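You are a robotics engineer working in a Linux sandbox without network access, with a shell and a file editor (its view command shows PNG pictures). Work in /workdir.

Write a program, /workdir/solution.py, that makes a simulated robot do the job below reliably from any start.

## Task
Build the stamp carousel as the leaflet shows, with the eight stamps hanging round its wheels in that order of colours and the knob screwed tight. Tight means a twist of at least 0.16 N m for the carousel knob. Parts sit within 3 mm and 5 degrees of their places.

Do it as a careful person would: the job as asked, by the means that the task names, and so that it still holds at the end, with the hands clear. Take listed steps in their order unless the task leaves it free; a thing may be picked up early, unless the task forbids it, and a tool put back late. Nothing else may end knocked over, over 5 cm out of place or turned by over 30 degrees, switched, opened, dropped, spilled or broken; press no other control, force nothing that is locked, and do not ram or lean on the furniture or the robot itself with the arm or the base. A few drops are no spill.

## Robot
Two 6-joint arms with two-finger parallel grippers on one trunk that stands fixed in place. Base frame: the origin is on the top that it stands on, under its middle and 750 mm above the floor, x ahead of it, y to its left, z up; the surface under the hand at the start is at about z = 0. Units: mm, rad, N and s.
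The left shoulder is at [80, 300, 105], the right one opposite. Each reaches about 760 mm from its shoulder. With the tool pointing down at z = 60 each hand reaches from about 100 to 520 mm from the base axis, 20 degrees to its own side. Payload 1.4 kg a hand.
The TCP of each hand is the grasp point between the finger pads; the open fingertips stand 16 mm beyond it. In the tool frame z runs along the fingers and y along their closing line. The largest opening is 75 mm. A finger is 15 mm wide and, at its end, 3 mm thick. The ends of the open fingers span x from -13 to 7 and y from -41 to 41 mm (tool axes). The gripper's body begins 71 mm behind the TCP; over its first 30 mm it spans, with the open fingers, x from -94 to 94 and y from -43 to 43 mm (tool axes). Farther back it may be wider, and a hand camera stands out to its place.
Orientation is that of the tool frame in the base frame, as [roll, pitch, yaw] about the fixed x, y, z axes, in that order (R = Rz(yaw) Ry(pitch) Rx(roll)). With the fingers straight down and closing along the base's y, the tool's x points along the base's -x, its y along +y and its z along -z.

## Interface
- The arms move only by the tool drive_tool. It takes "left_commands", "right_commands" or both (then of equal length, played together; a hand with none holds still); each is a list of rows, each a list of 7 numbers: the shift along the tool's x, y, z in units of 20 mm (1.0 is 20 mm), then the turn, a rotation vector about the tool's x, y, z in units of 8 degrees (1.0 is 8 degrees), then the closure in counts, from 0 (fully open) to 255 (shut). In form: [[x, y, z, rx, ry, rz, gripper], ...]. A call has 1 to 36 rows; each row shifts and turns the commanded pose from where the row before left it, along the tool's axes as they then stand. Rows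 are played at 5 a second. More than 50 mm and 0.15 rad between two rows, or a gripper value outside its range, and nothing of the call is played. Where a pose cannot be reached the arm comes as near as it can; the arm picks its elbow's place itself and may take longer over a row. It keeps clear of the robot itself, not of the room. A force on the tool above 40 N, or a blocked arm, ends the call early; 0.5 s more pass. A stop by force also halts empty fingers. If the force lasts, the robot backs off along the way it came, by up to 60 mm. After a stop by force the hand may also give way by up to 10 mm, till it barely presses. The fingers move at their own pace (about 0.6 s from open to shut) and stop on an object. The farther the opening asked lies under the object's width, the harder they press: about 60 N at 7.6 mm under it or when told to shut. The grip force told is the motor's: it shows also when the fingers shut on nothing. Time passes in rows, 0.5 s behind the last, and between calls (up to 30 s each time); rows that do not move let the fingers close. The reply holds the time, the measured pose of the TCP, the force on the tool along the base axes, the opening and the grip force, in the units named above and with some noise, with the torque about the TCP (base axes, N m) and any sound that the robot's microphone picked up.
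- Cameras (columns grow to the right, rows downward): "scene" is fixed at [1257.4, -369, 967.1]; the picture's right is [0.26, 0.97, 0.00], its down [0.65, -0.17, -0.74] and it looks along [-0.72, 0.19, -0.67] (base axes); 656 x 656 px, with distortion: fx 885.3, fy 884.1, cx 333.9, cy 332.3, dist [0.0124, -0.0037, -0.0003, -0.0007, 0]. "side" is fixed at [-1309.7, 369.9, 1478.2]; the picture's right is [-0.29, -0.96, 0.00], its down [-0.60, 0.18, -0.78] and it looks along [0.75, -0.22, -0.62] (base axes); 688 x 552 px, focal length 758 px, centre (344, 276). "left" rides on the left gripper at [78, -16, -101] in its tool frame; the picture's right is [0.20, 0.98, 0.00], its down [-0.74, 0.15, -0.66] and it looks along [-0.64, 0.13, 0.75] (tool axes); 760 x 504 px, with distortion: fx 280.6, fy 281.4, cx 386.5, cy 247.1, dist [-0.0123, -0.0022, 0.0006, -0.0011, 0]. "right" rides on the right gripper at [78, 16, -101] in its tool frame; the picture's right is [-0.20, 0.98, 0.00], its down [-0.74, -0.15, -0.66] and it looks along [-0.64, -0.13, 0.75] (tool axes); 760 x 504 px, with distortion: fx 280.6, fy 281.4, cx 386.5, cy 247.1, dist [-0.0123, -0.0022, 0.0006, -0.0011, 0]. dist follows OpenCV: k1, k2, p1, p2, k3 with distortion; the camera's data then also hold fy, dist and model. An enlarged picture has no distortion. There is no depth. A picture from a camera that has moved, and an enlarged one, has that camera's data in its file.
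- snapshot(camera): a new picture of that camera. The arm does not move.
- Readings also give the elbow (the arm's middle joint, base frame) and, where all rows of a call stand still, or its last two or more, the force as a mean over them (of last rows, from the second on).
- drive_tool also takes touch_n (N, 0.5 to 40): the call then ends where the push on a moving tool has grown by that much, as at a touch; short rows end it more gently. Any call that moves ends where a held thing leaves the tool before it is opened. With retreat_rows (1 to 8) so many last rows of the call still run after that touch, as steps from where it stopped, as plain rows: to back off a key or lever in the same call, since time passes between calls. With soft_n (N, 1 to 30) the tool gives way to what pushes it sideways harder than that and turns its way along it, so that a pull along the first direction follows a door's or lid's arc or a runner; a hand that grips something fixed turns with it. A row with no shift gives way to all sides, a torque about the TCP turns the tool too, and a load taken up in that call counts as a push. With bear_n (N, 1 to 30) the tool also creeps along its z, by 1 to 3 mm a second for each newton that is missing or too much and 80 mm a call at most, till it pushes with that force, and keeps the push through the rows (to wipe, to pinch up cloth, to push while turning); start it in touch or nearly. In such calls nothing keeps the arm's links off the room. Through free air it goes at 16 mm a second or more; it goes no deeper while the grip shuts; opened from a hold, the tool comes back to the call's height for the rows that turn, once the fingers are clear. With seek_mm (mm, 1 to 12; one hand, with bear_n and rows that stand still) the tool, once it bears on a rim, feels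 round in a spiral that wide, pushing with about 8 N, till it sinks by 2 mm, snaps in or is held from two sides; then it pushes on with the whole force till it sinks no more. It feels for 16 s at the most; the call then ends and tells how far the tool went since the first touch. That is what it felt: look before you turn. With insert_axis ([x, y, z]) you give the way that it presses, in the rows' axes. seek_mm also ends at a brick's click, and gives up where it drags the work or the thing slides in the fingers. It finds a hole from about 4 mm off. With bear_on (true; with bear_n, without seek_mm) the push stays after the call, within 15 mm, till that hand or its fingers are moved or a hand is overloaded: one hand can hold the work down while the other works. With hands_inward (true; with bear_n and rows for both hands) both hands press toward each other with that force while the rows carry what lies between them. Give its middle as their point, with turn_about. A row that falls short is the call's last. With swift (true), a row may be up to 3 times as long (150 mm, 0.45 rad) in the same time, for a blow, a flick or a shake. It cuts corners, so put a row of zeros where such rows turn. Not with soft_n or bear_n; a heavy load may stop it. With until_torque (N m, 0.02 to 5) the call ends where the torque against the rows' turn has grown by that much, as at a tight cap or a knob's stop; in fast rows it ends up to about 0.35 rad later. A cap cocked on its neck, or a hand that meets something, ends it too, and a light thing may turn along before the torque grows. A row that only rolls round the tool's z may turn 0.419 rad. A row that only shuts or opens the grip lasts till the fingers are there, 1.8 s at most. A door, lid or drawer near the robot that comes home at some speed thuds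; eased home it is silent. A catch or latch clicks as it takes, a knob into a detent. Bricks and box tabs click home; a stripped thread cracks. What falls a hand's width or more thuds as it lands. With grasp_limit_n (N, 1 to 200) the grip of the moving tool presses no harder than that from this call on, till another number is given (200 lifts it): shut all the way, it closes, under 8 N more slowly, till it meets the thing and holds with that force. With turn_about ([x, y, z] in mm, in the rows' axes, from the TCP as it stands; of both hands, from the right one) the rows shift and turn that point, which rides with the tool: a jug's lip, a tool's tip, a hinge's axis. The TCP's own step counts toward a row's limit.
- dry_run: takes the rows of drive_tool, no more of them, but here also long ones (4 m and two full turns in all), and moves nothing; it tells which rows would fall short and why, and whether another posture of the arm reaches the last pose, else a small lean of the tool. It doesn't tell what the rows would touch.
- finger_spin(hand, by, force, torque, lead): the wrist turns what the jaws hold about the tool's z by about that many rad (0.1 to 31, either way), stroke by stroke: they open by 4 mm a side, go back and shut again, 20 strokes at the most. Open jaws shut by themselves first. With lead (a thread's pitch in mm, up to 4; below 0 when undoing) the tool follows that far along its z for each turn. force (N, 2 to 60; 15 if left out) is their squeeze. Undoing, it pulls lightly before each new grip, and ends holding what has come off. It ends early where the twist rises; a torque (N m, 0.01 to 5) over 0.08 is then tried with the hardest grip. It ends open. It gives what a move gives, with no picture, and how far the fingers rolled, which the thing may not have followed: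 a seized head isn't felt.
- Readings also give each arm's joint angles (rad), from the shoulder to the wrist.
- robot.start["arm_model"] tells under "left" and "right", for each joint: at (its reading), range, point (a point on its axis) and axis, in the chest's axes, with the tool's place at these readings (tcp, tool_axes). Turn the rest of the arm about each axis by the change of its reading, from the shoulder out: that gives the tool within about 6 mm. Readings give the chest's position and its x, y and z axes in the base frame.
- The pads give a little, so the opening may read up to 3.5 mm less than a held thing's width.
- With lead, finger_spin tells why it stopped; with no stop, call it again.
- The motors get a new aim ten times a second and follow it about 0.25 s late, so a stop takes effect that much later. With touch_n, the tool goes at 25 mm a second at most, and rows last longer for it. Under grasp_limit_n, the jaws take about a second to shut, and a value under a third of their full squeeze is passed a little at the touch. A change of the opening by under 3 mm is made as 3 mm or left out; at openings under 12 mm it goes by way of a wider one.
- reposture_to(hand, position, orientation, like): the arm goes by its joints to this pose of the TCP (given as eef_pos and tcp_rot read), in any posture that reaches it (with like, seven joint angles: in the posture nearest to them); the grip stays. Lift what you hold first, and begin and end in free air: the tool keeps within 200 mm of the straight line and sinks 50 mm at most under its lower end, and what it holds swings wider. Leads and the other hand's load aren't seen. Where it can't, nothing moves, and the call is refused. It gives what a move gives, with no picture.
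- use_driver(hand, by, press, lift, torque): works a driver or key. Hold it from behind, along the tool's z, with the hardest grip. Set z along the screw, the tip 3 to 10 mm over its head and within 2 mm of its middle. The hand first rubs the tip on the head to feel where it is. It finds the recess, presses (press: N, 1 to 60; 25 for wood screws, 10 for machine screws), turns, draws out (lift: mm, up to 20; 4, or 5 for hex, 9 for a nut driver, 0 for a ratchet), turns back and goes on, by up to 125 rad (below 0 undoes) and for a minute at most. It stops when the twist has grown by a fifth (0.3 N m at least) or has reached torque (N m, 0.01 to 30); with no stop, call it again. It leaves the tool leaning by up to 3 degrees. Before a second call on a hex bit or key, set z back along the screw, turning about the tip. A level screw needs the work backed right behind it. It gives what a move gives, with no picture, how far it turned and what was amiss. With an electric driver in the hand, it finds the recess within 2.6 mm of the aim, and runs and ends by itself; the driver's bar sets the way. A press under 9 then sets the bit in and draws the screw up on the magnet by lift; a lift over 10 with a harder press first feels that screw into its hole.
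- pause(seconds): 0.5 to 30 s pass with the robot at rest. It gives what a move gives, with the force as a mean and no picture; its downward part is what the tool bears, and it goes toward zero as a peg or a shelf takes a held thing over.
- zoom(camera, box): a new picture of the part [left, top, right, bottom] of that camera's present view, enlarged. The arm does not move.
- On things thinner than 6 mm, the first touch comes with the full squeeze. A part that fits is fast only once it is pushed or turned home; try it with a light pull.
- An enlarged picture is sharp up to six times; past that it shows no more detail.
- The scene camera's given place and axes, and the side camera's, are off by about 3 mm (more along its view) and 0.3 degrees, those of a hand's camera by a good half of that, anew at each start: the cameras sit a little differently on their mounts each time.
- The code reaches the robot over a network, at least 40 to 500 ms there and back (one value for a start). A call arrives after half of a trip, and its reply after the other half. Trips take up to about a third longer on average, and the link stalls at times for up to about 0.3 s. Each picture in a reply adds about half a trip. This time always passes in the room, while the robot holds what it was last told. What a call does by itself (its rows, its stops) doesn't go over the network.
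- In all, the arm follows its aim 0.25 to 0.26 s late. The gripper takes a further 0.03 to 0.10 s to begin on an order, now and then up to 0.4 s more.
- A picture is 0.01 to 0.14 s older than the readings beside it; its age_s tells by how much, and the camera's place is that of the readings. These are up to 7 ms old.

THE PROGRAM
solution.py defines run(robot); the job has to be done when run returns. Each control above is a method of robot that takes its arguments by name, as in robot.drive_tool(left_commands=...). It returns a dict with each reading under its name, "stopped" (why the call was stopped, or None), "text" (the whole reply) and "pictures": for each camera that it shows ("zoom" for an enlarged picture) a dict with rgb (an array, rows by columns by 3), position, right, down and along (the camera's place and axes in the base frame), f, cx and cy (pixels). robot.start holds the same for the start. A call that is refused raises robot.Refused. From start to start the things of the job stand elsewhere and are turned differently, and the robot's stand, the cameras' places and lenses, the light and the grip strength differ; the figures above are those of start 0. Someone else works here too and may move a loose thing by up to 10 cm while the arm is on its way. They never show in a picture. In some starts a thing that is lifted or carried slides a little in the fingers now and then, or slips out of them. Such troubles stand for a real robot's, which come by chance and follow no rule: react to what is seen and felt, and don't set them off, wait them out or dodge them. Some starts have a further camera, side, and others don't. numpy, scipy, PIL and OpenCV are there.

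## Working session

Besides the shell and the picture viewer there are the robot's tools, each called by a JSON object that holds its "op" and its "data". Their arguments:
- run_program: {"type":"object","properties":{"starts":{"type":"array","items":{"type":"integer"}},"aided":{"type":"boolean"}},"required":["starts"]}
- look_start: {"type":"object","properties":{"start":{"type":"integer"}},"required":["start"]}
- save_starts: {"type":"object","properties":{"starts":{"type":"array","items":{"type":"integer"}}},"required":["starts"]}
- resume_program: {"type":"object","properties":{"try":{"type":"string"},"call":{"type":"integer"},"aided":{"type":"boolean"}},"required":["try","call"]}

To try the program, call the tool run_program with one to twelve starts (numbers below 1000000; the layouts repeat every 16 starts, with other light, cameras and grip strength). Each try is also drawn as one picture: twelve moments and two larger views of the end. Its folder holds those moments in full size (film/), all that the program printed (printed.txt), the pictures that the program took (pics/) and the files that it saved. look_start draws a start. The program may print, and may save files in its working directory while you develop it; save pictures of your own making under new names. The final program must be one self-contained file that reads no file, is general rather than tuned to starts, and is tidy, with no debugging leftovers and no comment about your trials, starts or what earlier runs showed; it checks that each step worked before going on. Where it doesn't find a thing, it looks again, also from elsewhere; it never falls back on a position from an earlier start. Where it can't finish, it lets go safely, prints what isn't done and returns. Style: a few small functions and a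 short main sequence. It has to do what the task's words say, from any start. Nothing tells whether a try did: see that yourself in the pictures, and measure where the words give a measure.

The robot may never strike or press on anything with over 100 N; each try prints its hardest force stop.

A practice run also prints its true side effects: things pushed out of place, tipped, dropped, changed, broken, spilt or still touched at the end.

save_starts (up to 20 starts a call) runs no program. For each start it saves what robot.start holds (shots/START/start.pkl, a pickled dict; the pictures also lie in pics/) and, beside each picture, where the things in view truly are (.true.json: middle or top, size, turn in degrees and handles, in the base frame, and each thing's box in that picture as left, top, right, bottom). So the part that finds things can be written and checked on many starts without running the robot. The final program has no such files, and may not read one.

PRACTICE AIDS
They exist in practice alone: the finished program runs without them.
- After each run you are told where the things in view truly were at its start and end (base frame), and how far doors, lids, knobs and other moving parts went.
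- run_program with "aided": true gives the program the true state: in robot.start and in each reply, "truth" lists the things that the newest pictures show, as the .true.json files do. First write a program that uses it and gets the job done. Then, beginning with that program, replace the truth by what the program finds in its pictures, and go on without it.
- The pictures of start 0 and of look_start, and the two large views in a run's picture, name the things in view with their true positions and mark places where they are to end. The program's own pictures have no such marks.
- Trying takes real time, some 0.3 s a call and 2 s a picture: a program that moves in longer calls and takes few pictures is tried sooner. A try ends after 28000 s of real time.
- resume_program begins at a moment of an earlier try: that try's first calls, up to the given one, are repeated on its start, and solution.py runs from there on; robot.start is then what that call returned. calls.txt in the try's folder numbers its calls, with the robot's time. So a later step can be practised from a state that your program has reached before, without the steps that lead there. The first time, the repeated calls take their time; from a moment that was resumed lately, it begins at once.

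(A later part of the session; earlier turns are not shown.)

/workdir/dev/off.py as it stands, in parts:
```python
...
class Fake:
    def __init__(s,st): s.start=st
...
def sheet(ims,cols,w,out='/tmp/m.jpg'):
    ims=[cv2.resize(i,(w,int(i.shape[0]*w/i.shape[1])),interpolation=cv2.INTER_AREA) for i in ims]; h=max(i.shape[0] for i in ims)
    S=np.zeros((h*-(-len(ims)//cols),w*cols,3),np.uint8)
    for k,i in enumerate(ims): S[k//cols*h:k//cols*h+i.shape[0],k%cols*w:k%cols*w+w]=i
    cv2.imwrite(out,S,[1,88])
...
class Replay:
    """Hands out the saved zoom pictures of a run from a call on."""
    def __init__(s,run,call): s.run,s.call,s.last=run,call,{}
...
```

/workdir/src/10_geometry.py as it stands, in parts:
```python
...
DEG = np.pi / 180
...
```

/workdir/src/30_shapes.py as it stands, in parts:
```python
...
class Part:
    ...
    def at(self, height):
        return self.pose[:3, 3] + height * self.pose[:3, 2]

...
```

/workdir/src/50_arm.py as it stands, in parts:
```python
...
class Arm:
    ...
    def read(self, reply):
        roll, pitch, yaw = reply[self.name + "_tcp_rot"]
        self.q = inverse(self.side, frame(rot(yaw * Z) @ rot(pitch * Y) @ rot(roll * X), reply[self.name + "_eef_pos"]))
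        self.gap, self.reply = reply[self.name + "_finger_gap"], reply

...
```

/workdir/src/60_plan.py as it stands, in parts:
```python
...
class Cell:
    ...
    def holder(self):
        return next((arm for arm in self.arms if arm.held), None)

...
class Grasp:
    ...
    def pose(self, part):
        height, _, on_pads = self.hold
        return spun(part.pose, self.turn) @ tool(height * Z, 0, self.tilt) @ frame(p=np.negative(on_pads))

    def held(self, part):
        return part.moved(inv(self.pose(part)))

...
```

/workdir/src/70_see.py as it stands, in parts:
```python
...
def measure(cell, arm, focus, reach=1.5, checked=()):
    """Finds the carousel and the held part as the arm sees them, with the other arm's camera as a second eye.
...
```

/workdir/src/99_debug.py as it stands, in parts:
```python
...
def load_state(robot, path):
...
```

{"op": "run_program", "data": {"starts": [0,2,6,7], "aided": true}}

```text
start 0: the program ran to its end; ended at 970 s after 741 calls; force stops 0; side effects: sc received is still touched; picture: runs/035_start0/film.png
truly, at the start (base frame, mm): carousel foot middle [353.0, -38.0, 91.0], turned -147.0 degrees; spacer tube middle [177.0, -24.0, 36.0], turned -154.0 degrees; large stamp wheel middle [253.0, 201.0, 19.0], turned -135.0 degrees; urgent stamp middle [462.0, -249.0, 43.0], turned -43.0 degrees; shipped stamp middle [136.0, 45.0, 43.0], turned 147.0 degrees; checked stamp middle [466.0, -341.0, 43.0], turned -43.0 degrees; draft stamp middle [178.0, 85.0, 43.0], turned 43.0 degrees; void stamp middle [51.0, -68.0, 14.0], turned -56.0 degrees; spacer tube middle [636.0, -227.0, 36.0], turned 31.0 degrees; small stamp wheel middle [571.0, -123.0, 19.0], turned 132.0 degrees; filed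 stamp middle [141.0, -47.0, 43.0], turned -38.0 degrees; received stamp middle [418.0, -297.0, 43.0], turned -43.0 degrees; export stamp middle [510.0, -293.0, 43.0], turned -43.0 degrees; carousel knob middle [620.0, -268.0, 20.0], turned 60.0 degrees; tape roll middle [403.0, 382.0, 24.0], turned -135.0 degrees; right stamp board middle [541.0, -260.0, 12.0], turned -43.0 degrees
truly, at the end (base frame, mm): carousel foot middle [353.0, -38.0, 91.0], turned -147.0 degrees; spacer tube middle [353.0, -38.0, 123.0], turned -111.0 degrees; large stamp wheel middle [353.0, -38.0, 84.0], turned 173.0 degrees; urgent stamp middle [306.0, -16.0, 65.0], turned -28.0 degrees; shipped stamp middle [317.0, -75.0, 65.0], turned 113.0 degrees; checked stamp middle [377.0, -84.0, 65.0], turned 26.0 degrees; draft stamp middle [404.0, -28.0, 65.0], turned 1.0 degrees; void stamp middle [359.0, 14.0, 65.0], turned -71.0 degrees; spacer tube middle [353.0, -38.0, 46.0], turned -28.0 degrees; small stamp wheel middle [353.0, -39.0, 161.0], turned 158.0 degrees; filed stamp middle [376.0, -68.0, 142.0], turned -20.0 degrees; received stamp middle [376.0, 48.0, 150.0], turned 15.0 degrees; export stamp middle [510.0, -293.0, 43.0], turned -43.0 degrees; carousel knob middle [620.0, -268.0, 20.0], turned 60.0 degrees; stamp carousel leaflet middle [580.0, 141.0, 133.0], turned -45.0 degrees; left stamp board middle [205.0, 99.0, 12.0], turned -45.0 degrees
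Trouble: the part in the fingers is not to be made out
Trouble: the part in the fingers is not to be made out
Trouble: the part in the fingers is not to be made out
Trouble: the part in the fingers is not to be made out
Not done: the part in the fingers is not to be made out

start 2: the program ran to its end; ended at 1848 s after 1346 calls; force stops 0; side effects: none; picture: runs/035_start2/film.png
truly, at the start (base frame, mm): carousel foot middle [371.0, -48.0, 91.0], turned -47.0 degrees; spacer tube middle [82.0, 131.0, 28.0], turned 122.0 degrees; large stamp wheel middle [313.0, 123.0, 19.0], turned 135.0 degrees; urgent stamp middle [443.0, -225.0, 43.0], turned -41.0 degrees; shipped stamp middle [173.0, -25.0, 43.0], turned -45.0 degrees; checked stamp middle [450.0, -316.0, 43.0], turned -41.0 degrees; draft stamp middle [173.0, 67.0, 43.0], turned -45.0 degrees; void stamp middle [109.0, 68.0, 43.0], turned -62.0 degrees; spacer tube middle [645.0, -92.0, 8.0], turned -39.0 degrees; small stamp wheel middle [547.0, -164.0, 19.0], turned -41.0 degrees; filed stamp middle [214.0, 6.0, 43.0], turned -112.0 degrees; received stamp middle [400.0, -274.0, 43.0], turned -41.0 degrees; export stamp middle [492.0, -267.0, 43.0], turned -41.0 degrees; carousel knob middle [704.0, -240.0, 12.0], turned -129.0 degrees; tape roll middle [403.0, 382.0, 24.0], turned -135.0 degrees; right stamp board middle [521.0, -233.0, 12.0], turned -41.0 degrees
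truly, at the end (base frame, mm): carousel foot middle [371.0, -49.0, 91.0], turned -47.0 degrees; spacer tube middle [372.0, -49.0, 46.0], turned 62.0 degrees; large stamp wheel middle [371.0, -49.0, 84.0], turned 91.0 degrees; urgent stamp middle [329.0, -80.0, 65.0], turned -20.0 degrees; shipped stamp middle [388.0, -98.0, 65.0], turned -81.0 degrees; checked stamp middle [423.0, -48.0, 65.0], turned -56.0 degrees; draft stamp middle [387.0, 1.0, 65.0], turned -29.0 degrees; void stamp middle [329.0, -19.0, 65.0], turned -24.0 degrees; spacer tube middle [371.0, -49.0, 123.0], turned -126.0 degrees; small stamp wheel middle [372.0, -48.0, 161.0], turned -22.0 degrees; filed stamp middle [347.0, -18.0, 142.0], turned -108.0 degrees; received stamp middle [356.0, -85.0, 142.0], turned -32.0 degrees; export stamp middle [409.0, -44.0, 142.0], turned -3.0 degrees; carousel knob middle [371.0, -49.0, 185.0], turned -116.0 degrees; left stamp board middle [205.0, 99.0, 12.0], turned -45.0 degrees; tape roll middle [403.0, 382.0, 24.0], turned -135.0 degrees
Trouble: no free way for the arm
The carousel is built and its knob is tight.

start 6: the program ran to its end; ended at 959 s after 690 calls; force stops 0; side effects: sc export is still touched; picture: runs/035_start6/film.png
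truly, at the start (base frame, mm): carousel foot middle [351.0, -51.0, 91.0], turned -57.0 degrees; spacer tube middle [112.0, 69.0, 36.0], turned -108.0 degrees; large stamp wheel middle [235.0, 173.0, 19.0], turned -37.0 degrees; urgent stamp middle [440.0, -224.0, 43.0], turned -49.0 degrees; shipped stamp middle [89.0, 116.0, 43.0], turned -91.0 degrees; checked stamp middle [434.0, -316.0, 43.0], turned -49.0 degrees; draft stamp middle [173.0, 67.0, 43.0], turned -45.0 degrees; void stamp middle [154.0, -4.0, 43.0], turned 127.0 degrees; spacer tube middle [502.0, -342.0, 36.0], turned -49.0 degrees; small stamp wheel middle [615.0, -166.0, 19.0], turned -140.0 degrees; filed stamp middle [219.0, 21.0, 43.0], turned -45.0 degrees; received stamp middle [391.0, -266.0, 43.0], turned -49.0 degrees; export stamp middle [483.0, -273.0, 43.0], turned -49.0 degrees; carousel knob middle [666.0, -312.0, 12.0], turned -117.0 degrees; right stamp board middle [517.0, -244.0, 12.0], turned -49.0 degrees; tape roll middle [403.0, 382.0, 24.0], turned -135.0 degrees
truly, at the end (base frame, mm): carousel foot middle [367.0, -56.0, 91.0], turned -61.0 degrees; spacer tube middle [367.0, -56.0, 46.0], turned -165.0 degrees; large stamp wheel middle [368.0, -56.0, 84.0], turned -78.0 degrees; urgent stamp middle [316.0, -67.0, 65.0], turned -45.0 degrees; shipped stamp middle [361.0, -108.0, 65.0], turned -175.0 degrees; checked stamp middle [416.0, -78.0, 65.0], turned 32.0 degrees; draft stamp middle [407.0, -13.0, 67.0], turned -76.0 degrees; void stamp middle [340.0, -11.0, 65.0], turned 131.0 degrees; spacer tube middle [367.0, -56.0, 123.0], turned -28.0 degrees; small stamp wheel middle [368.0, -56.0, 161.0], turned -102.0 degrees; filed stamp middle [328.0, -49.0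, 142.0], turned 107.0 degrees; received stamp middle [391.0, -266.0, 43.0], turned -49.0 degrees; export stamp middle [192.0, -191.0, 228.0], turned -24.0 degrees; carousel knob middle [666.0, -312.0, 12.0], turned -117.0 degrees; left stamp board middle [205.0, 99.0, 12.0], turned -45.0 degrees; tape roll middle [403.0, 382.0, 24.0], turned -135.0 degrees
Trouble: the part in the fingers is not to be made out
Trouble: the part in the fingers is not to be made out
Trouble: the part in the fingers is not to be made out
Trouble: the part in the fingers is not to be made out
Not done: the part in the fingers is not to be made out

start 7: the program ran to its end; ended at 798 s after 465 calls; force stops 0; side effects: sc void is still touched; picture: runs/035_start7/film.png
truly, at the start (base frame, mm): carousel foot middle [313.0, -4.0, 91.0], turned -94.0 degrees; spacer tube middle [241.0, 269.0, 36.0], turned 99.0 degrees; large stamp wheel middle [388.0, 184.0, 19.0], turned 2.0 degrees; urgent stamp middle [437.0, -314.0, 43.0], turned -133.0 degrees; shipped stamp middle [205.0, 160.0, 43.0], turned -90.0 degrees; checked stamp middle [193.0, -268.0, 43.0], turned -80.0 degrees; draft stamp middle [255.0, 318.0, 43.0], turned 26.0 degrees; void stamp middle [85.0, 167.0, 14.0], turned 78.0 degrees; spacer tube middle [391.0, -307.0, 36.0], turned 17.0 degrees; small stamp wheel middle [398.0, -189.0, 19.0], turned -148.0 degrees; filed stamp middle [270.0, 160.0, 43.0], turned -90.0 degrees; received stamp middle [181.0, -204.0, 43.0], turned -80.0 degrees; export stamp middle [257.0, -256.0, 43.0], turned -80.0 degrees; carousel knob middle [329.0, -316.0, 20.0], turned -80.0 degrees; left stamp board middle [315.0, 225.0, 12.0], turned -90.0 degrees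; right stamp board middle [301.0, -248.0, 12.0], turned -80.0 degrees
truly, at the end (base frame, mm): carousel foot middle [313.0, -4.0, 91.0], turned -94.0 degrees; spacer tube middle [241.0, 269.0, 36.0], turned 99.0 degrees; large stamp wheel middle [314.0, -3.0, 84.0], turned -25.0 degrees; urgent stamp middle [292.0, -51.0, 65.0], turned -81.0 degrees; shipped stamp middle [352.0, -39.0, 65.0], turned -99.0 degrees; checked stamp middle [359.0, 22.0, 65.0], turned -117.0 degrees; draft stamp middle [303.0, 48.0, 65.0], turned -67.0 degrees; void stamp middle [263.0, 30.0, 263.0], turned 145.0 degrees; spacer tube middle [314.0, -4.0, 46.0], turned 48.0 degrees; small stamp wheel middle [398.0, -189.0, 19.0], turned -148.0 degrees; filed stamp middle [270.0, 160.0, 43.0], turned -90.0 degrees; received stamp middle [181.0, -204.0, 43.0], turned -80.0 degrees; export stamp middle [257.0, -256.0, 43.0], turned -80.0 degrees; carousel knob middle [329.0, -316.0, 20.0], turned -80.0 degrees; left stamp board middle [315.0, 225.0, 12.0], turned -90.0 degrees; right stamp board middle [301.0, -248.0, 12.0], turned -80.0 degrees
Trouble: a part is not where it was
Trouble: a part is not where it was
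Trouble: no place to put the part down
Trouble: a part is not where it was
Not done: a part is not where it was
```

```bash
cd /workdir; for s in 0 2 6 7; do echo "== $s"; grep "state\|^plan\|stopped\|SOUND\|STUCK\|TROUBLE" runs/035_start$s/debug.txt | cut -c1-150 | sed 's/=== state/S/' | tr '\n' ';' | cut -c1-2500; echo; done
```

```text
== 0
S 01 call 64 time 77.5 112.7 real 178;plan tube 15.4 right (45, 18, (0, 0, 8)) 45.0;S 02 call 113 time 77.5 190.2 real 272;plan large wheel 14.86 right (17, 24, (0, 0, 8)) 40.0;S 03 call 156 time 223.6 245.1 real 355;plan blue 17.38 right (59, 24, (0, 0, 8)) 30.0;S 04 call 207 time 304.1 331.3 real 488;plan yellow 18.45 left (59, 24, (0, 0, 8)) 50.0;S 05 call 261 time 388.7 331.3 real 572;plan green 18.58 right (59, 24, (0, 0, 8)) 50.0;S 06 call 311 time 388.7 441.4 real 651;plan red 18.0 right (59, 24, (0, 0, 8)) 50.0;S 07 call 361 time 388.7 495.8 real 750;plan black 47.23 right (9, 30, (0, 0, 8)) -70.0;S 08 call 444 time 587.4 554.2 real 894;plan tube 17.31 left (45, 18, (0, 0, 8)) 45.0;S 09 call 498 time 645.7 554.2 real 972;plan small wheel 13.22 right (17, 24, (0, 0, 8)) 40.0;S 10 call 550 time 645.7 702.4 real 1059;plan orange 16.94 left (59, 24, (0, 0, 8)) 50.0;S 11 call 608 time 769.6 702.4 real 1155;plan white 17.22 right (59, 24, (0, 0, 8)) 50.0;TROUBLE the part in the fingers is not to be made out 628;S trouble0 call 628 time 769.6 793.8 real 1189;TROUBLE the part in the fingers is not to be made out 641;S trouble1 call 641 time 807.1 813.1 real 1222;plan white 17.45 right (59, 24, (0, 0, 8)) 50.0;TROUBLE the part in the fingers is not to be made out 728;S trouble2 call 728 time 880.4 950.2 real 1383;TROUBLE the part in the fingers is not to be made out 741;S trouble3 call 741 time 963.2 969.2 real 1424;

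== 2
S 01 call 64 time 80.6 117.3 real 175;plan tube 14.95 right (45, 18, (0, 0, 8)) 35.0;SOUND 110 heard: thud;S 02 call 116 time 182.6 209.0 real 289;plan large wheel 13.89 right (17, 24, (0, 0, 8)) 35.0;S 03 call 166 time 182.6 266.4 real 372;plan black 16.09 left (59, 24, (0, 0, 8)) 30.0;S 04 call 215 time 347.0 266.4 real 506;plan blue 16.4 right (59, 24, (0, 0, 8)) 50.0;S 05 call 263 time 347.0 402.3 real 583;plan yellow 16.86 left (59, 24, (0, 0, 8)) 50.0;S 06 call 313 time 457.3 402.3 real 673;plan red 18.13 right (59, 24, (0, 0, 8)) 30.0;S 07 call 365 time 457.3 514.1 real 773;plan green 19.92 right (59, 24, (0, 0, 8)) 20.0;TROUBLE no free way for the arm 422;S trouble0 call 422 time 457.3 574.1 real 865;plan tube 41.63 right (10, 18, (0, 0, 11)) 130.0;S 09 call 622 time 978.5 948.1 real 1355;plan small wheel 12.69 right (17, 24, (0, 0, 8)) 35.0;S 10 call 673 time 978.5 1037.4 real 1445;plan orange 15.13 left (59, 24, (0, 0, 8)) 50.0;S 11 call 725 time 1100.7 1037.4 real 1548;plan purple 17.18 right (59, 24, (0, 0, 8)) 40.0;S 12 call 781 time 1100.7 1160.4 real 1635;plan white 16.88 right (59, 24, (0, 0, 8)) 30.0;S 13 call 831 time 1100.7 1213.5 real 1723;plan knob 39.24 right (16, 28, (0, 0, 8)) 45.0;S 14 call 927 time 1100.7 1313.9 real 1957;

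== 6
S 01 call 64 time 86.6 126.0 real 172;plan tube 13.22 right (45, 18, (0, 0, 8)) 35.0;SOUND 111 heard: thud;S 02 call 117 time 187.8 221.5 real 298;plan large wheel 13.77 left (17, 24, (0, 0, 8)) 35.0;S 03 call 228 time 337.7 221.5 real 494;plan blue 16.17 right (59, 24, (0, 0, 8)) 50.0;S 04 call 280 time 403.7 436.6 real 634;plan black 16.36 left (59, 24, (0, 0, 8)) 30.0;S 05 call 330 time 499.1 436.6 real 738;plan yellow 16.89 left (59, 24, (0, 0, 8)) 50.0;S 06 call 384 time 563.9 436.6 real 832;plan red 17.94 right (59, 24, (0, 0, 8)) 50.0;S 07 call 433 time 563.9 624.6 real 919;plan green 19.6 right (59, 24, (0, 0, 8)) 50.0;S 08 call 480 time 563.9 682.6 real 997;plan tube 12.67 right (45, 18, (0, 0, 8)) 30.0;S 09 call 523 time 563.9 737.5 real 1067;plan small wheel 13.8 right (17, 24, (0, 0, 8)) 40.0;S 10 call 564 time 563.9 793.0 real 1139;plan orange 16.2 left (59, 24, (0, 0, 8)) 50.0;S 11 call 625 time 872.3 793.0 real 1250;plan purple 16.72 right (59, 24, (0, 0, 8)) 50.0;TROUBLE the part in the fingers is not to be made out 651;S trouble0 call 651 time 872.3 904.3 real 1286;TROUBLE the part in the fingers is not to be made out 676;S trouble1 call 676 time 919.3 937.3 real 1338;TROUBLE the part in the fingers is not to be made out 683;S trouble2 call 683 time 945.9 943.7 real 1369;TROUBLE the part in the fingers is not to be made out 690;S trouble3 call 690 time 953.4 954.6 real 1384;

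== 7
S 01 call 61 time 93.8 136.7 real 183;plan tube 13.63 right (45, 18, (0, 0, 8)) 30.0;S 02 call 110 time 93.8 229.4 real 303;plan large wheel 14.15 left (17, 24, (0, 0, 8)) 25.0;SOUND 173 heard: thud;S 03 call 179 time 321.7 229.4 real 460;plan red 17.24 right (59, 24, (0, 0, 8)) 50.0;S 04 call 238 time 321.7 427.9 real 606;plan blue 18.16 right (59, 24, (0, 0, 8)) 50.0;S 05 call 294 time 469.3 515.5 real 739;plan yellow 18.14 left (59, 24, (0, 0, 8)) 30.0;S 06 call 342 time 585.4 515.5 real 849;plan green 18.33 left (59, 24, (0, 0, 8)) 50.0;S 07 call 397 time 673.4 632.6 real 958;plan black 34.97 left (9, 30, (0, 0, 8)) -90.0;TROUBLE a part is not where it was 425;S trouble0 call 425 time 715.2 720.0 real 1014;TROUBLE a part is not where it was 440;S trouble1 call 440 time 748.0 752.9 real 1063;TROUBLE no place to put the part down 450;S trouble2 call 450 time 770.7 772.1 real 1094;TROUBLE a part is not where it was 465;S trouble3 call 465 time 792.9 797.6 real 1131;
```

```bash
cd /workdir && sed -n '/^plan white/,/TROUBLE/p' runs/035_start0/debug.txt | grep -v "truth\|crept" | cut -c1-200 | head -24; ls runs/035_start0/dbg | tail -60 | tr '\n' ' '; cat dev/mont.py; sed -n '/^plan purple/,/TROUBLE/p' runs/035_start6/debug.txt | grep -v "truth\|crept" | cut -c1-200 | head -24; ls runs/035_start6/dbg | tail -30 | tr '\n' ' '
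```

```text
plan white 17.22 right (59, 24, (0, 0, 8)) 50.0
route right 1 68.73
spot right [0.82] [-3.71 -0.74  1.11] in hand [18.3  -2.09 99.57] [0.83]
spot right [0.82] [ 0.82  0.18 -0.26] in hand [17.3   1.15 56.89] [0.71]
spot right [0.73] [ 0.34 -0.49 -0.56] in hand [18.91  0.3  24.9 ] [0.7]
gripped right 22.8 24 22.6 off [2.87 0.04 0.19]
load right 0.76 [-1.3  -0.13  2.78] [-0.02  0.59  0.12]
route right 2 28.97
measure right [0.92 0.82 0.77 0.13] [ 1.3  1.7 -1.3  4.7 -3.5  0.1] [0.84] [0.63] [-0.5 -4.1  2.7  0.7  0.1  0. ] [ 0.   2.8 -5.3  0.5 -0.  -0.9]
TROUBLE the part in the fingers is not to be made out 628
plan white 17.45 right (59, 24, (0, 0, 8)) 50.0
route right 1 64.71
spot right [0.84] [1.34 0.12 5.44] in hand [13.45 -2.03 98.59] []
spot right [0.76] [ 1.06 -2.58  0.94] in hand [18.95 -2.19 53.27] []
spot right [0.83] [ 0.7   2.05 -0.04] in hand [16.41 -1.11 26.02] []
gripped right 22.9 24 22.3 off [-0.54 -0.11  0.23]
load right 0.76 [ 0.03 -0.49  0.07] [ 0.34 -1.05 -0.83]
route right 1 33.37
measure right [0.9  0.82 0.78 0.13] [ 2.3  3.1 -1.1  3.9 -3.2  0. ] [0.1] [0.05] [ 1.3 -1.3  4.9  0.6 -0.5 -0. ] [-1.9  4.6 -4.5  0.6 -0.1 -0.8]
TROUBLE the part in the fingers is not to be made out 728
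133_measure.jpg 134_measure.jpg 135_measure.jpg 136_measure.jpg 137_measure.jpg 138_measure.jpg 139_measure.jpg 140_measure.jpg 141_measure.jpg 142_spot.jpg 143_spot.jpg 144_spot.jpg 145_load.jpg 146_measure.jpg 147_measure.jpg 148_measure.jpg 149_measure.jpg 150_measure.jpg 151_measure.jpg 152_measure.jpg 153_measure.jpg 154_spot.jpg 155_spot.jpg 156_spot.jpg 157_load.jpg 158_measure.jpg 159_measure.jpg 160_measure.jpg 161_measure.jpg 162_load.jpg 163_measure.jpg 164_measure.jpg 165_measure.jpg 166_measure.jpg 167_load.jpg 168_measure.jpg 169_measure.jpg 170_survey.jpg 171_survey.jpg 172_survey.jpg 173_survey.jpg 174_survey.jpg 175_survey.jpg 176_survey.jpg 177_survey.jpg 178_survey.jpg 179_survey.jpg 180_survey.jpg 181_survey.jpg 182_spot.jpg 183_spot.jpg 184_spot.jpg 185_load.jpg 186_measure.jpg 187_measure.jpg 188_measure.jpg 189_measure.jpg 190_load.jpg 191_measure.jpg 192_measure.jpg import sys,cv2,numpy as np
# mont.py out cols width files...
out,cols,w=sys.argv[1],int(sys.argv[2]),int(sys.argv[3])
ims=[]
for f in sys.argv[4:]:
    a=cv2.imread(f); a=cv2.resize(a,(w,int(a.shape[0]*w/a.shape[1])),interpolation=cv2.INTER_AREA)
    cv2.putText(a,f.split('/')[-1][:-4],(3,14),0,0.45,(255,0,255),1); ims.append(a)
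h=max(a.shape[0] for a in ims)
ims=[np.pad(a,((0,h-a.shape[0]),(0,0),(0,0))) for a in ims]
while len(ims)%cols: ims.append(np.zeros_like(ims[0]))
cv2.imwrite(out,np.vstack([np.hstack(ims[i:i+cols]) for i in range(0,len(ims),cols)]))
plan purple 16.72 right (59, 24, (0, 0, 8)) 50.0
route right 1 54.86
spot right [0.87] [ 2.51 -0.44 -0.58] in hand [ 16.61   1.   107.28] [0.85]
spot right [0.8] [-0.76  1.91  0.8 ] in hand [17.57  1.68 55.76] [0.85]
spot right [0.8] [-2.57 -1.68  0.8 ] in hand [20.04 -0.73 21.64] [0.75]
gripped right 22.9 24 22.4 off [-0.54  0.81  0.28]
load right 0.83 [-0.69 -0.05  2.32] [ 0.11 -1.37 -0.33]
route right 1 38.64
measure right [0.88 0.85 0.88 0.15] [ 0.1  0.5 -1.2  5.  -6.8  0.1] [0.39] [0.33] [-2.  -3.4  1.8  0.3  0.1  0. ] [ 2.1  0.7 -7.6  0.8  0.3 -0.5]
TROUBLE the part in the fingers is not to be made out 651
152_measure.jpg 153_spot.jpg 154_spot.jpg 155_spot.jpg 156_load.jpg 157_measure.jpg 158_measure.jpg 159_measure.jpg 160_measure.jpg 161_measure.jpg 162_measure.jpg 163_measure.jpg 164_measure.jpg 165_spot.jpg 166_spot.jpg 167_spot.jpg 168_load.jpg 169_measure.jpg 170_measure.jpg 171_measure.jpg 172_measure.jpg 173_load.jpg 174_measure.jpg 175_measure.jpg 176_measure.jpg 177_measure.jpg 178_measure.jpg 179_measure.jpg 180_measure.jpg 181_measure.jpg 
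```

```bash
cd /workdir && python3 dev/mont.py /tmp/m.jpg 3 520 runs/035_start0/dbg/{157,158,159}* runs/035_start6/dbg/{168,169,170}*; sed -n '/^plan black/,/trouble1/p' runs/035_start7/debug.txt | grep -v "truth\|crept" | cut -c1-200 | head -24; ls runs/035_start7/dbg | tail -26 | tr '\n' ' '
```

```text
plan black 34.97 left (9, 30, (0, 0, 8)) -90.0
route left 1 72.48
spot left [0.73 0.41] [-1.33  3.89 -6.64] in hand [25.43  2.27 95.66] []
spot left [0.74] [0.92 0.19 0.03] in hand [24.04 -0.16 39.82] []
spot left [0.79] [-0.28 -0.31  2.03] in hand [25.43 -0.55  5.69] []
gripped left 28.8 30 22.1 off [-0.02 -0.11  0.18]
load left 0.67 [-0.4   1.71  2.3 ] [-0.36 -2.3  -0.8 ]
route left 1 53.52
route left 1 70.12
load left 0.82 [ 2.39 -0.51 -4.17] [ 0.03  4.2  -0.49]
route right 1 46.54
spot right [0.] [0. 0. 0.] in hand [ 23.9   -1.48 104.72] []
TROUBLE a part is not where it was 425
=== state trouble0 call 425 time 715.2 720.0 real 1014
route left 1 61.32
route right 1 46.54
carousel [-4  0  0] 1.05
measure right [0.8  0.55 0.   0.  ] [0.87] [ 3.3 -2.  -3.6 -0.1  0.8  0. ] [-0.4  1.5 -1.1  0.7 -0.4 -1.4]
route left 1 86.82
route right 1 87.07
load left 0.78 [-3.98  1.27  9.05] [-0.05 -2.05  0.92]
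route left 1 86.85
route left 1 70.14
load left 0.79 [ 3.17 -0.59 -4.59] [ 0.09  2.11 -0.35]
101_measure.jpg 102_measure.jpg 103_measure.jpg 104_measure.jpg 105_measure.jpg 106_measure.jpg 107_measure.jpg 108_spot.jpg 109_spot.jpg 110_spot.jpg 111_load.jpg 112_load.jpg 113_spot.jpg 114_measure.jpg 115_measure.jpg 116_load.jpg 117_load.jpg 118_spot.jpg 119_measure.jpg 120_measure.jpg 121_load.jpg 122_measure.jpg 123_measure.jpg 124_load.jpg 125_load.jpg 126_spot.jpg 
```

View /tmp/m.jpg

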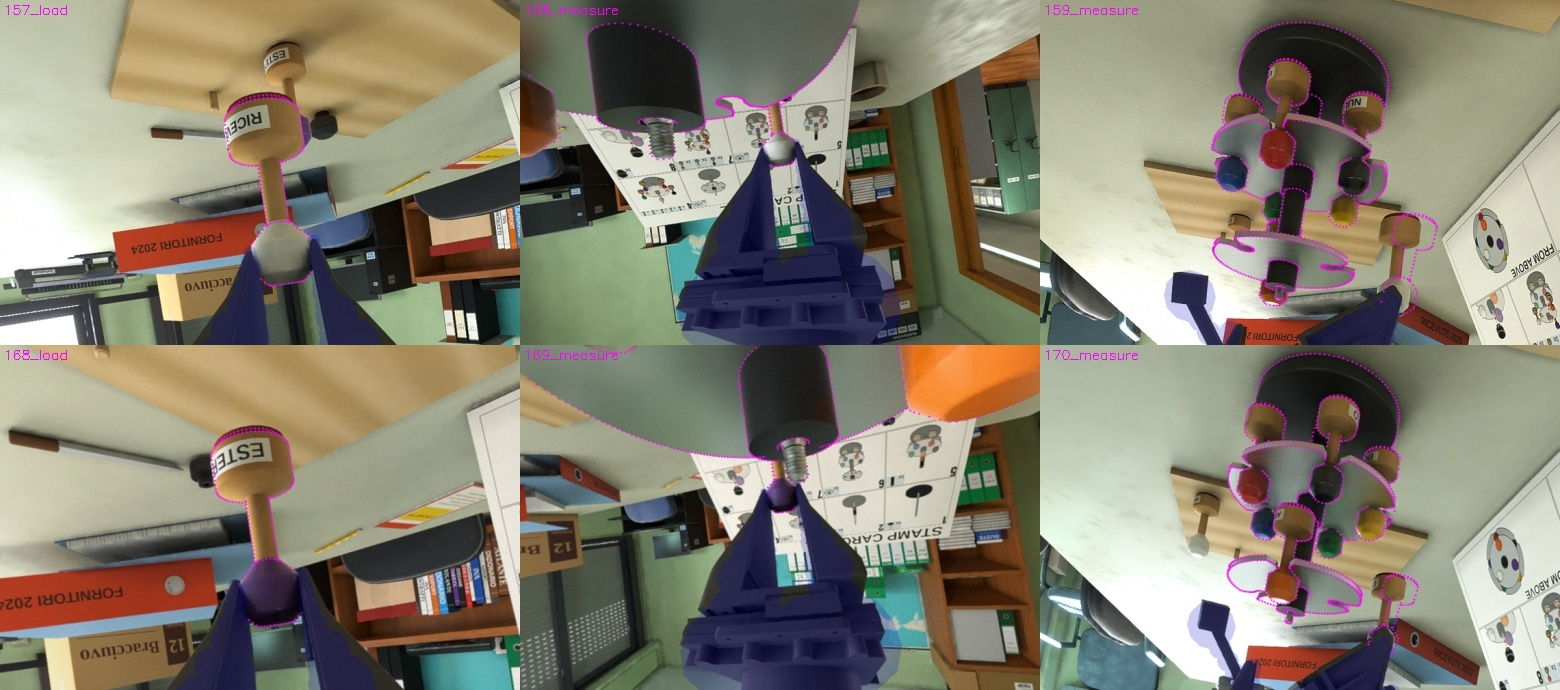

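```bash
cd /workdir && cat dev/off.py; python3 dev/mont.py /tmp/m.jpg 3 520 runs/035_start7/dbg/{111,112,113}*; sed -n 620,632p runs/035_start0/calls.txt | cut -c1-200; ls runs/035_start0/pics | tail -3; du -sh runs; df -h /workdir | tail -1
```

```text
import sys,glob,json,os
os.environ['OMP_NUM_THREADS']=os.environ['OPENBLAS_NUM_THREADS']='1'
for f in sorted(glob.glob('/workdir/src/*.py')): exec(compile(open(f).read(),f,'exec'))
cv2.setNumThreads(1)
NAMES=dict(void='black',draft='yellow',checked='green',shipped='blue',urgent='red',export='purple',received='white',filed='orange')
def true_parts(things):
    out=[]
    for t in things:
        n=t['name']; sh={'carousel foot':FOOT,'spacer tube':TUBE,'large stamp wheel':LARGE_WHEEL,'small stamp wheel':SMALL_WHEEL,'carousel knob':KNOB}.get(n,STAMP if n.endswith('stamp') else None)
        if sh is None: continue
        R=rot((t['yaw']-90*bool(sh.slots))*DEG*Z)@rot(-t['tilt']*DEG*X)
        out.append(Part(sh,frame(R,t['centre']-R[:,2]*sh.height/2),NAMES.get(n.split()[0],n)))
    return out
def layout(s):
    th={}
    for f in glob.glob(f'/workdir/shots/{s%16}/pics/*.true.json'):
        for t in json.load(open(f))['things']: th[(t['name'],tuple(t['centre']))]=t
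    return true_parts(th.values())
class Fake:
    def __init__(s,st): s.start=st
    def drive_tool(s,**k): return s.start
    def zoom(s,camera,box): return {'pictures':{'zoom':s.start['pictures'][camera]}}
def load(run):
    st,log=pickle.load(open(run+'/log.pkl','rb'))
    for e in log: e['pic']['rgb']=cv2.imdecode(e['pic']['rgb'],1)
    arms={n:Arm(Fake(st),n) for n in SIDES}
    arms['left'].other,arms['right'].other=arms['right'],arms['left']
    return arms,log
def view_of(arms,e):
    for a,q in zip(arms.values(),e['qs']): a.q=q
    a=arms[e['arm']]; return a.view(e['pic'])
def sheet(ims,cols,w,out='/tmp/m.jpg'):
    ims=[cv2.resize(i,(w,int(i.shape[0]*w/i.shape[1])),interpolation=cv2.INTER_AREA) for i in ims]; h=max(i.shape[0] for i in ims)
    S=np.zeros((h*-(-len(ims)//cols),w*cols,3),np.uint8)
    for k,i in enumerate(ims): S[k//cols*h:k//cols*h+i.shape[0],k%cols*w:k%cols*w+w]=i
    cv2.imwrite(out,S,[1,88])
def debug(*a,**k): pass
def calibrated(run):
    arms,log=load(run); obs=pickle.load(open('/workdir/dev/feet2.pkl','rb'))[run]
    place=calibrate(list(arms.values()),[(arms[n],qs[n=='right'],p) for n,qs,p,s in obs if s>.7])
    P=layout(int(run.split('start')[1])); F=[p for p in P if p.shape is FOOT][0]
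    d=place-F.pose[:3,3]
    return [view_of(arms,e) for e in log if e['tag']=='survey'],[p.moved(frame(p=d)) for p in P]
RUNS=[r[:-8] for r in sorted(glob.glob('../runs/01[12]*/log.pkl'))]
def crop(v,p,parts=(),size=150,w=60):
    im=draw(v,list(parts)); u=v.px(p.middle()); r=w*v.f/v.depth(p.middle()); k=size/2/r
    return cv2.warpAffine(im,np.array([[-k,0,size/2+k*u[0]],[0,-k,size/2+k*u[1]]]),(size,size))
class Replay:
    """Hands out the saved zoom pictures of a run from a call on."""
    def __init__(s,run,call): s.run,s.call,s.last=run,call,{}
    def zoom(s,camera,box):
        f=f'{s.run}/pics/{s.call:03d}_zoom'; s.call+=1
        p=json.load(open(f+'.json')); p['rgb']=cv2.imread(f+'.png')[...,::-1].copy(); return {'pictures':{'zoom':p}}
def state_calls(run):
    return {l.split()[2]:int(l.split()[4]) for l in open(run+'/debug.txt') if l.startswith('=== state')}
620 781.9 s zoom
621 783.8 s drive_tool
622 785.2 s drive_tool
623 786.5 s drive_tool
624 788.1 s drive_tool
625 788.2 s zoom
626 793.8 s drive_tool
627 793.9 s zoom
628 794.1 s zoom
629 799.7 s drive_tool
630 800.7 s drive_tool
631 801.8 s drive_tool
632 801.8 s zoom
790_zoom.png
791_zoom.json
791_zoom.png
2.3G	runs
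/dev/vda        252G  4.1G   78G   5% /
```

View /tmp/m.jpg

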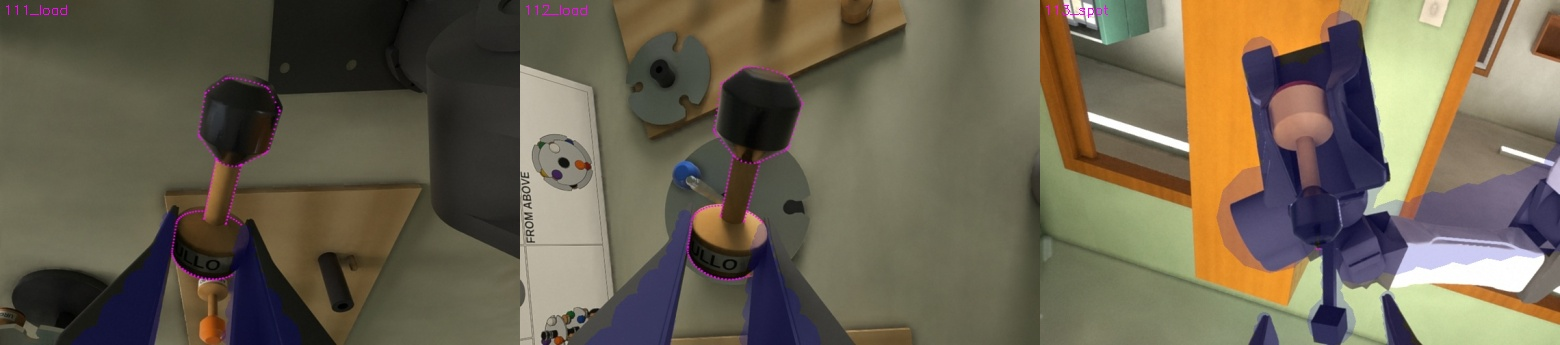

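```bash
cd /workdir && cat > dev/t1.py <<'EOF'
from off import *
import off
def dbg(*a,**k): print(*[round(float(x), 2) if isinstance(x, (float, np.floating)) else x for x in a])
ims=[]
_d=draw
def dr(v,parts,name=None,**k): ims.append(_d(v,parts))
off.debug=dbg; off.draw=dr
run,tag,call=sys.argv[1],sys.argv[2],int(sys.argv[3])
r=Replay(run,call); c=load_state(r,f'{run}/state_{tag}.pkl')
a=c.holder()
print(a.q/DEG, a.offsets/DEG, 'foot',c.built[0].pose[:3,3], 'eye',(a.pose()@a.mount)[:3,3], 'tcp',a.pose()[:3,3], a.pose()[:3,2])
try: measure(c,a,c.slots[a.held.name].at(0,46)[:3,3],4)
except Trouble as t: print(t)
sheet(ims,2,760)
EOF
cd dev; ls ../runs/035_start0/pics | sed -n '1,6p'; grep -c zoom ../runs/035_start0/calls.txt; ls ../runs/035_start0/pics/*.png | wc -l;  ls ../runs/035_start0/pics/ | grep "^6[2-9]" | tr '\n' ' '; cat ../runs/035_start0/pics/790_zoom.json | head -c 600
```

```text
000_left.json
000_left.png
000_right.json
000_right.png
000_scene.json
000_scene.png
224
228
621_zoom.json 621_zoom.png 622_zoom.json 622_zoom.png 631_zoom.json 631_zoom.png 632_zoom.json 632_zoom.png 645_zoom.json 645_zoom.png 646_zoom.json 646_zoom.png 652_zoom.json 652_zoom.png 653_zoom.json 653_zoom.png 656_zoom.json 656_zoom.png 660_zoom.json 660_zoom.png 666_zoom.json 666_zoom.png 671_zoom.json 671_zoom.png 673_zoom.json 673_zoom.png 674_zoom.json 674_zoom.png 678_zoom.json 678_zoom.png 679_zoom.json 679_zoom.png 680_zoom.json 680_zoom.png 682_zoom.json 682_zoom.png 685_zoom.json 685_zoom.png 687_zoom.json 687_zoom.png 688_zoom.json 688_zoom.png 692_zoom.json 692_zoom.png 693_zoom.json 693_zoom.png 694_zoom.json 694_zoom.png 695_zoom.json 695_zoom.png 698_zoom.json 698_zoom.png {"position": [291.7, -54.0, 195.4], "right": [-0.7352, 0.66, 0.1547], "down": [0.1433, -0.0718, 0.9871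], "along": [0.6625, 0.7479, -0.0418], "f": 264.9, "cx": 384.7, "cy": 247.9, "age_s": 0.027}
```

```bash
cd /workdir/dev && python3 - <<'EOF'
s=open('off.py').read()
s=s.replace("""    def __init__(s,run,call): s.run,s.call,s.last=run,call,{}
    def zoom(s,camera,box):
        f=f'{s.run}/pics/{s.call:03d}_zoom'; s.call+=1
""","""    def __init__(s,run,call):
        s.last={}; zs=[int(l.split()[0]) for l in open(run+'/calls.txt') if l.strip().endswith('zoom')]
        fs=sorted(glob.glob(run+'/pics/*_zoom.png'),key=lambda f:int(os.path.basename(f).split('_')[0]))
        s.files=[f[:-4] for z,f in zip(zs[-len(fs):],fs) if z>=call]
    def zoom(s,camera,box):
        f=s.files.pop(0)
""")
open('off.py','w').write(s)
EOF
timeout 200 python3 t1.py ../runs/035_start0 trouble0 627;  timeout 200 python3 t1.py ../runs/035_start6 trouble0 650
```

```text
[44.8   9.9  90.78 30.7  -7.51 -6.91] [-0.18  0.35 -0.45 -0.12 -1.96 -1.6 ] foot [354.38 -37.49   0.  ] eye [296.84 -59.46 192.42] tcp [380.59  38.85 187.25] [ 0.41  0.64 -0.65]
measure right [0.92 0.81 0.77 0.24] [-0.8 -1.7 -2.2  9.2 -7.   0.2] [0.83] [0.6] [-0.4 -4.1  2.6  0.7  0.1  0. ] [ 0.2  2.5 -5.4  0.5 -0.1 -0.9]
   truth 
[39.15  8.05 93.38 28.88  0.71 -1.71] [-0.05  0.19 -0.42  2.05  0.29  2.75] foot [353.46 -49.03   0.  ] eye [312.27 -81.53 193.37] tcp [424.13 -16.66 183.36] [ 0.59  0.45 -0.67]
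measure right [0.88 0.85 0.92 0.2 ] [ 3.   1.9 -1.6  2.7 -4.1 -0. ] [-0.23] [-0.28] [-2.1 -3.5  1.9  0.3  0.   0. ] [ 1.9  1.2 -7.6  0.8  0.4  0.1]
   truth 
the part in the fingers is not to be made out
```

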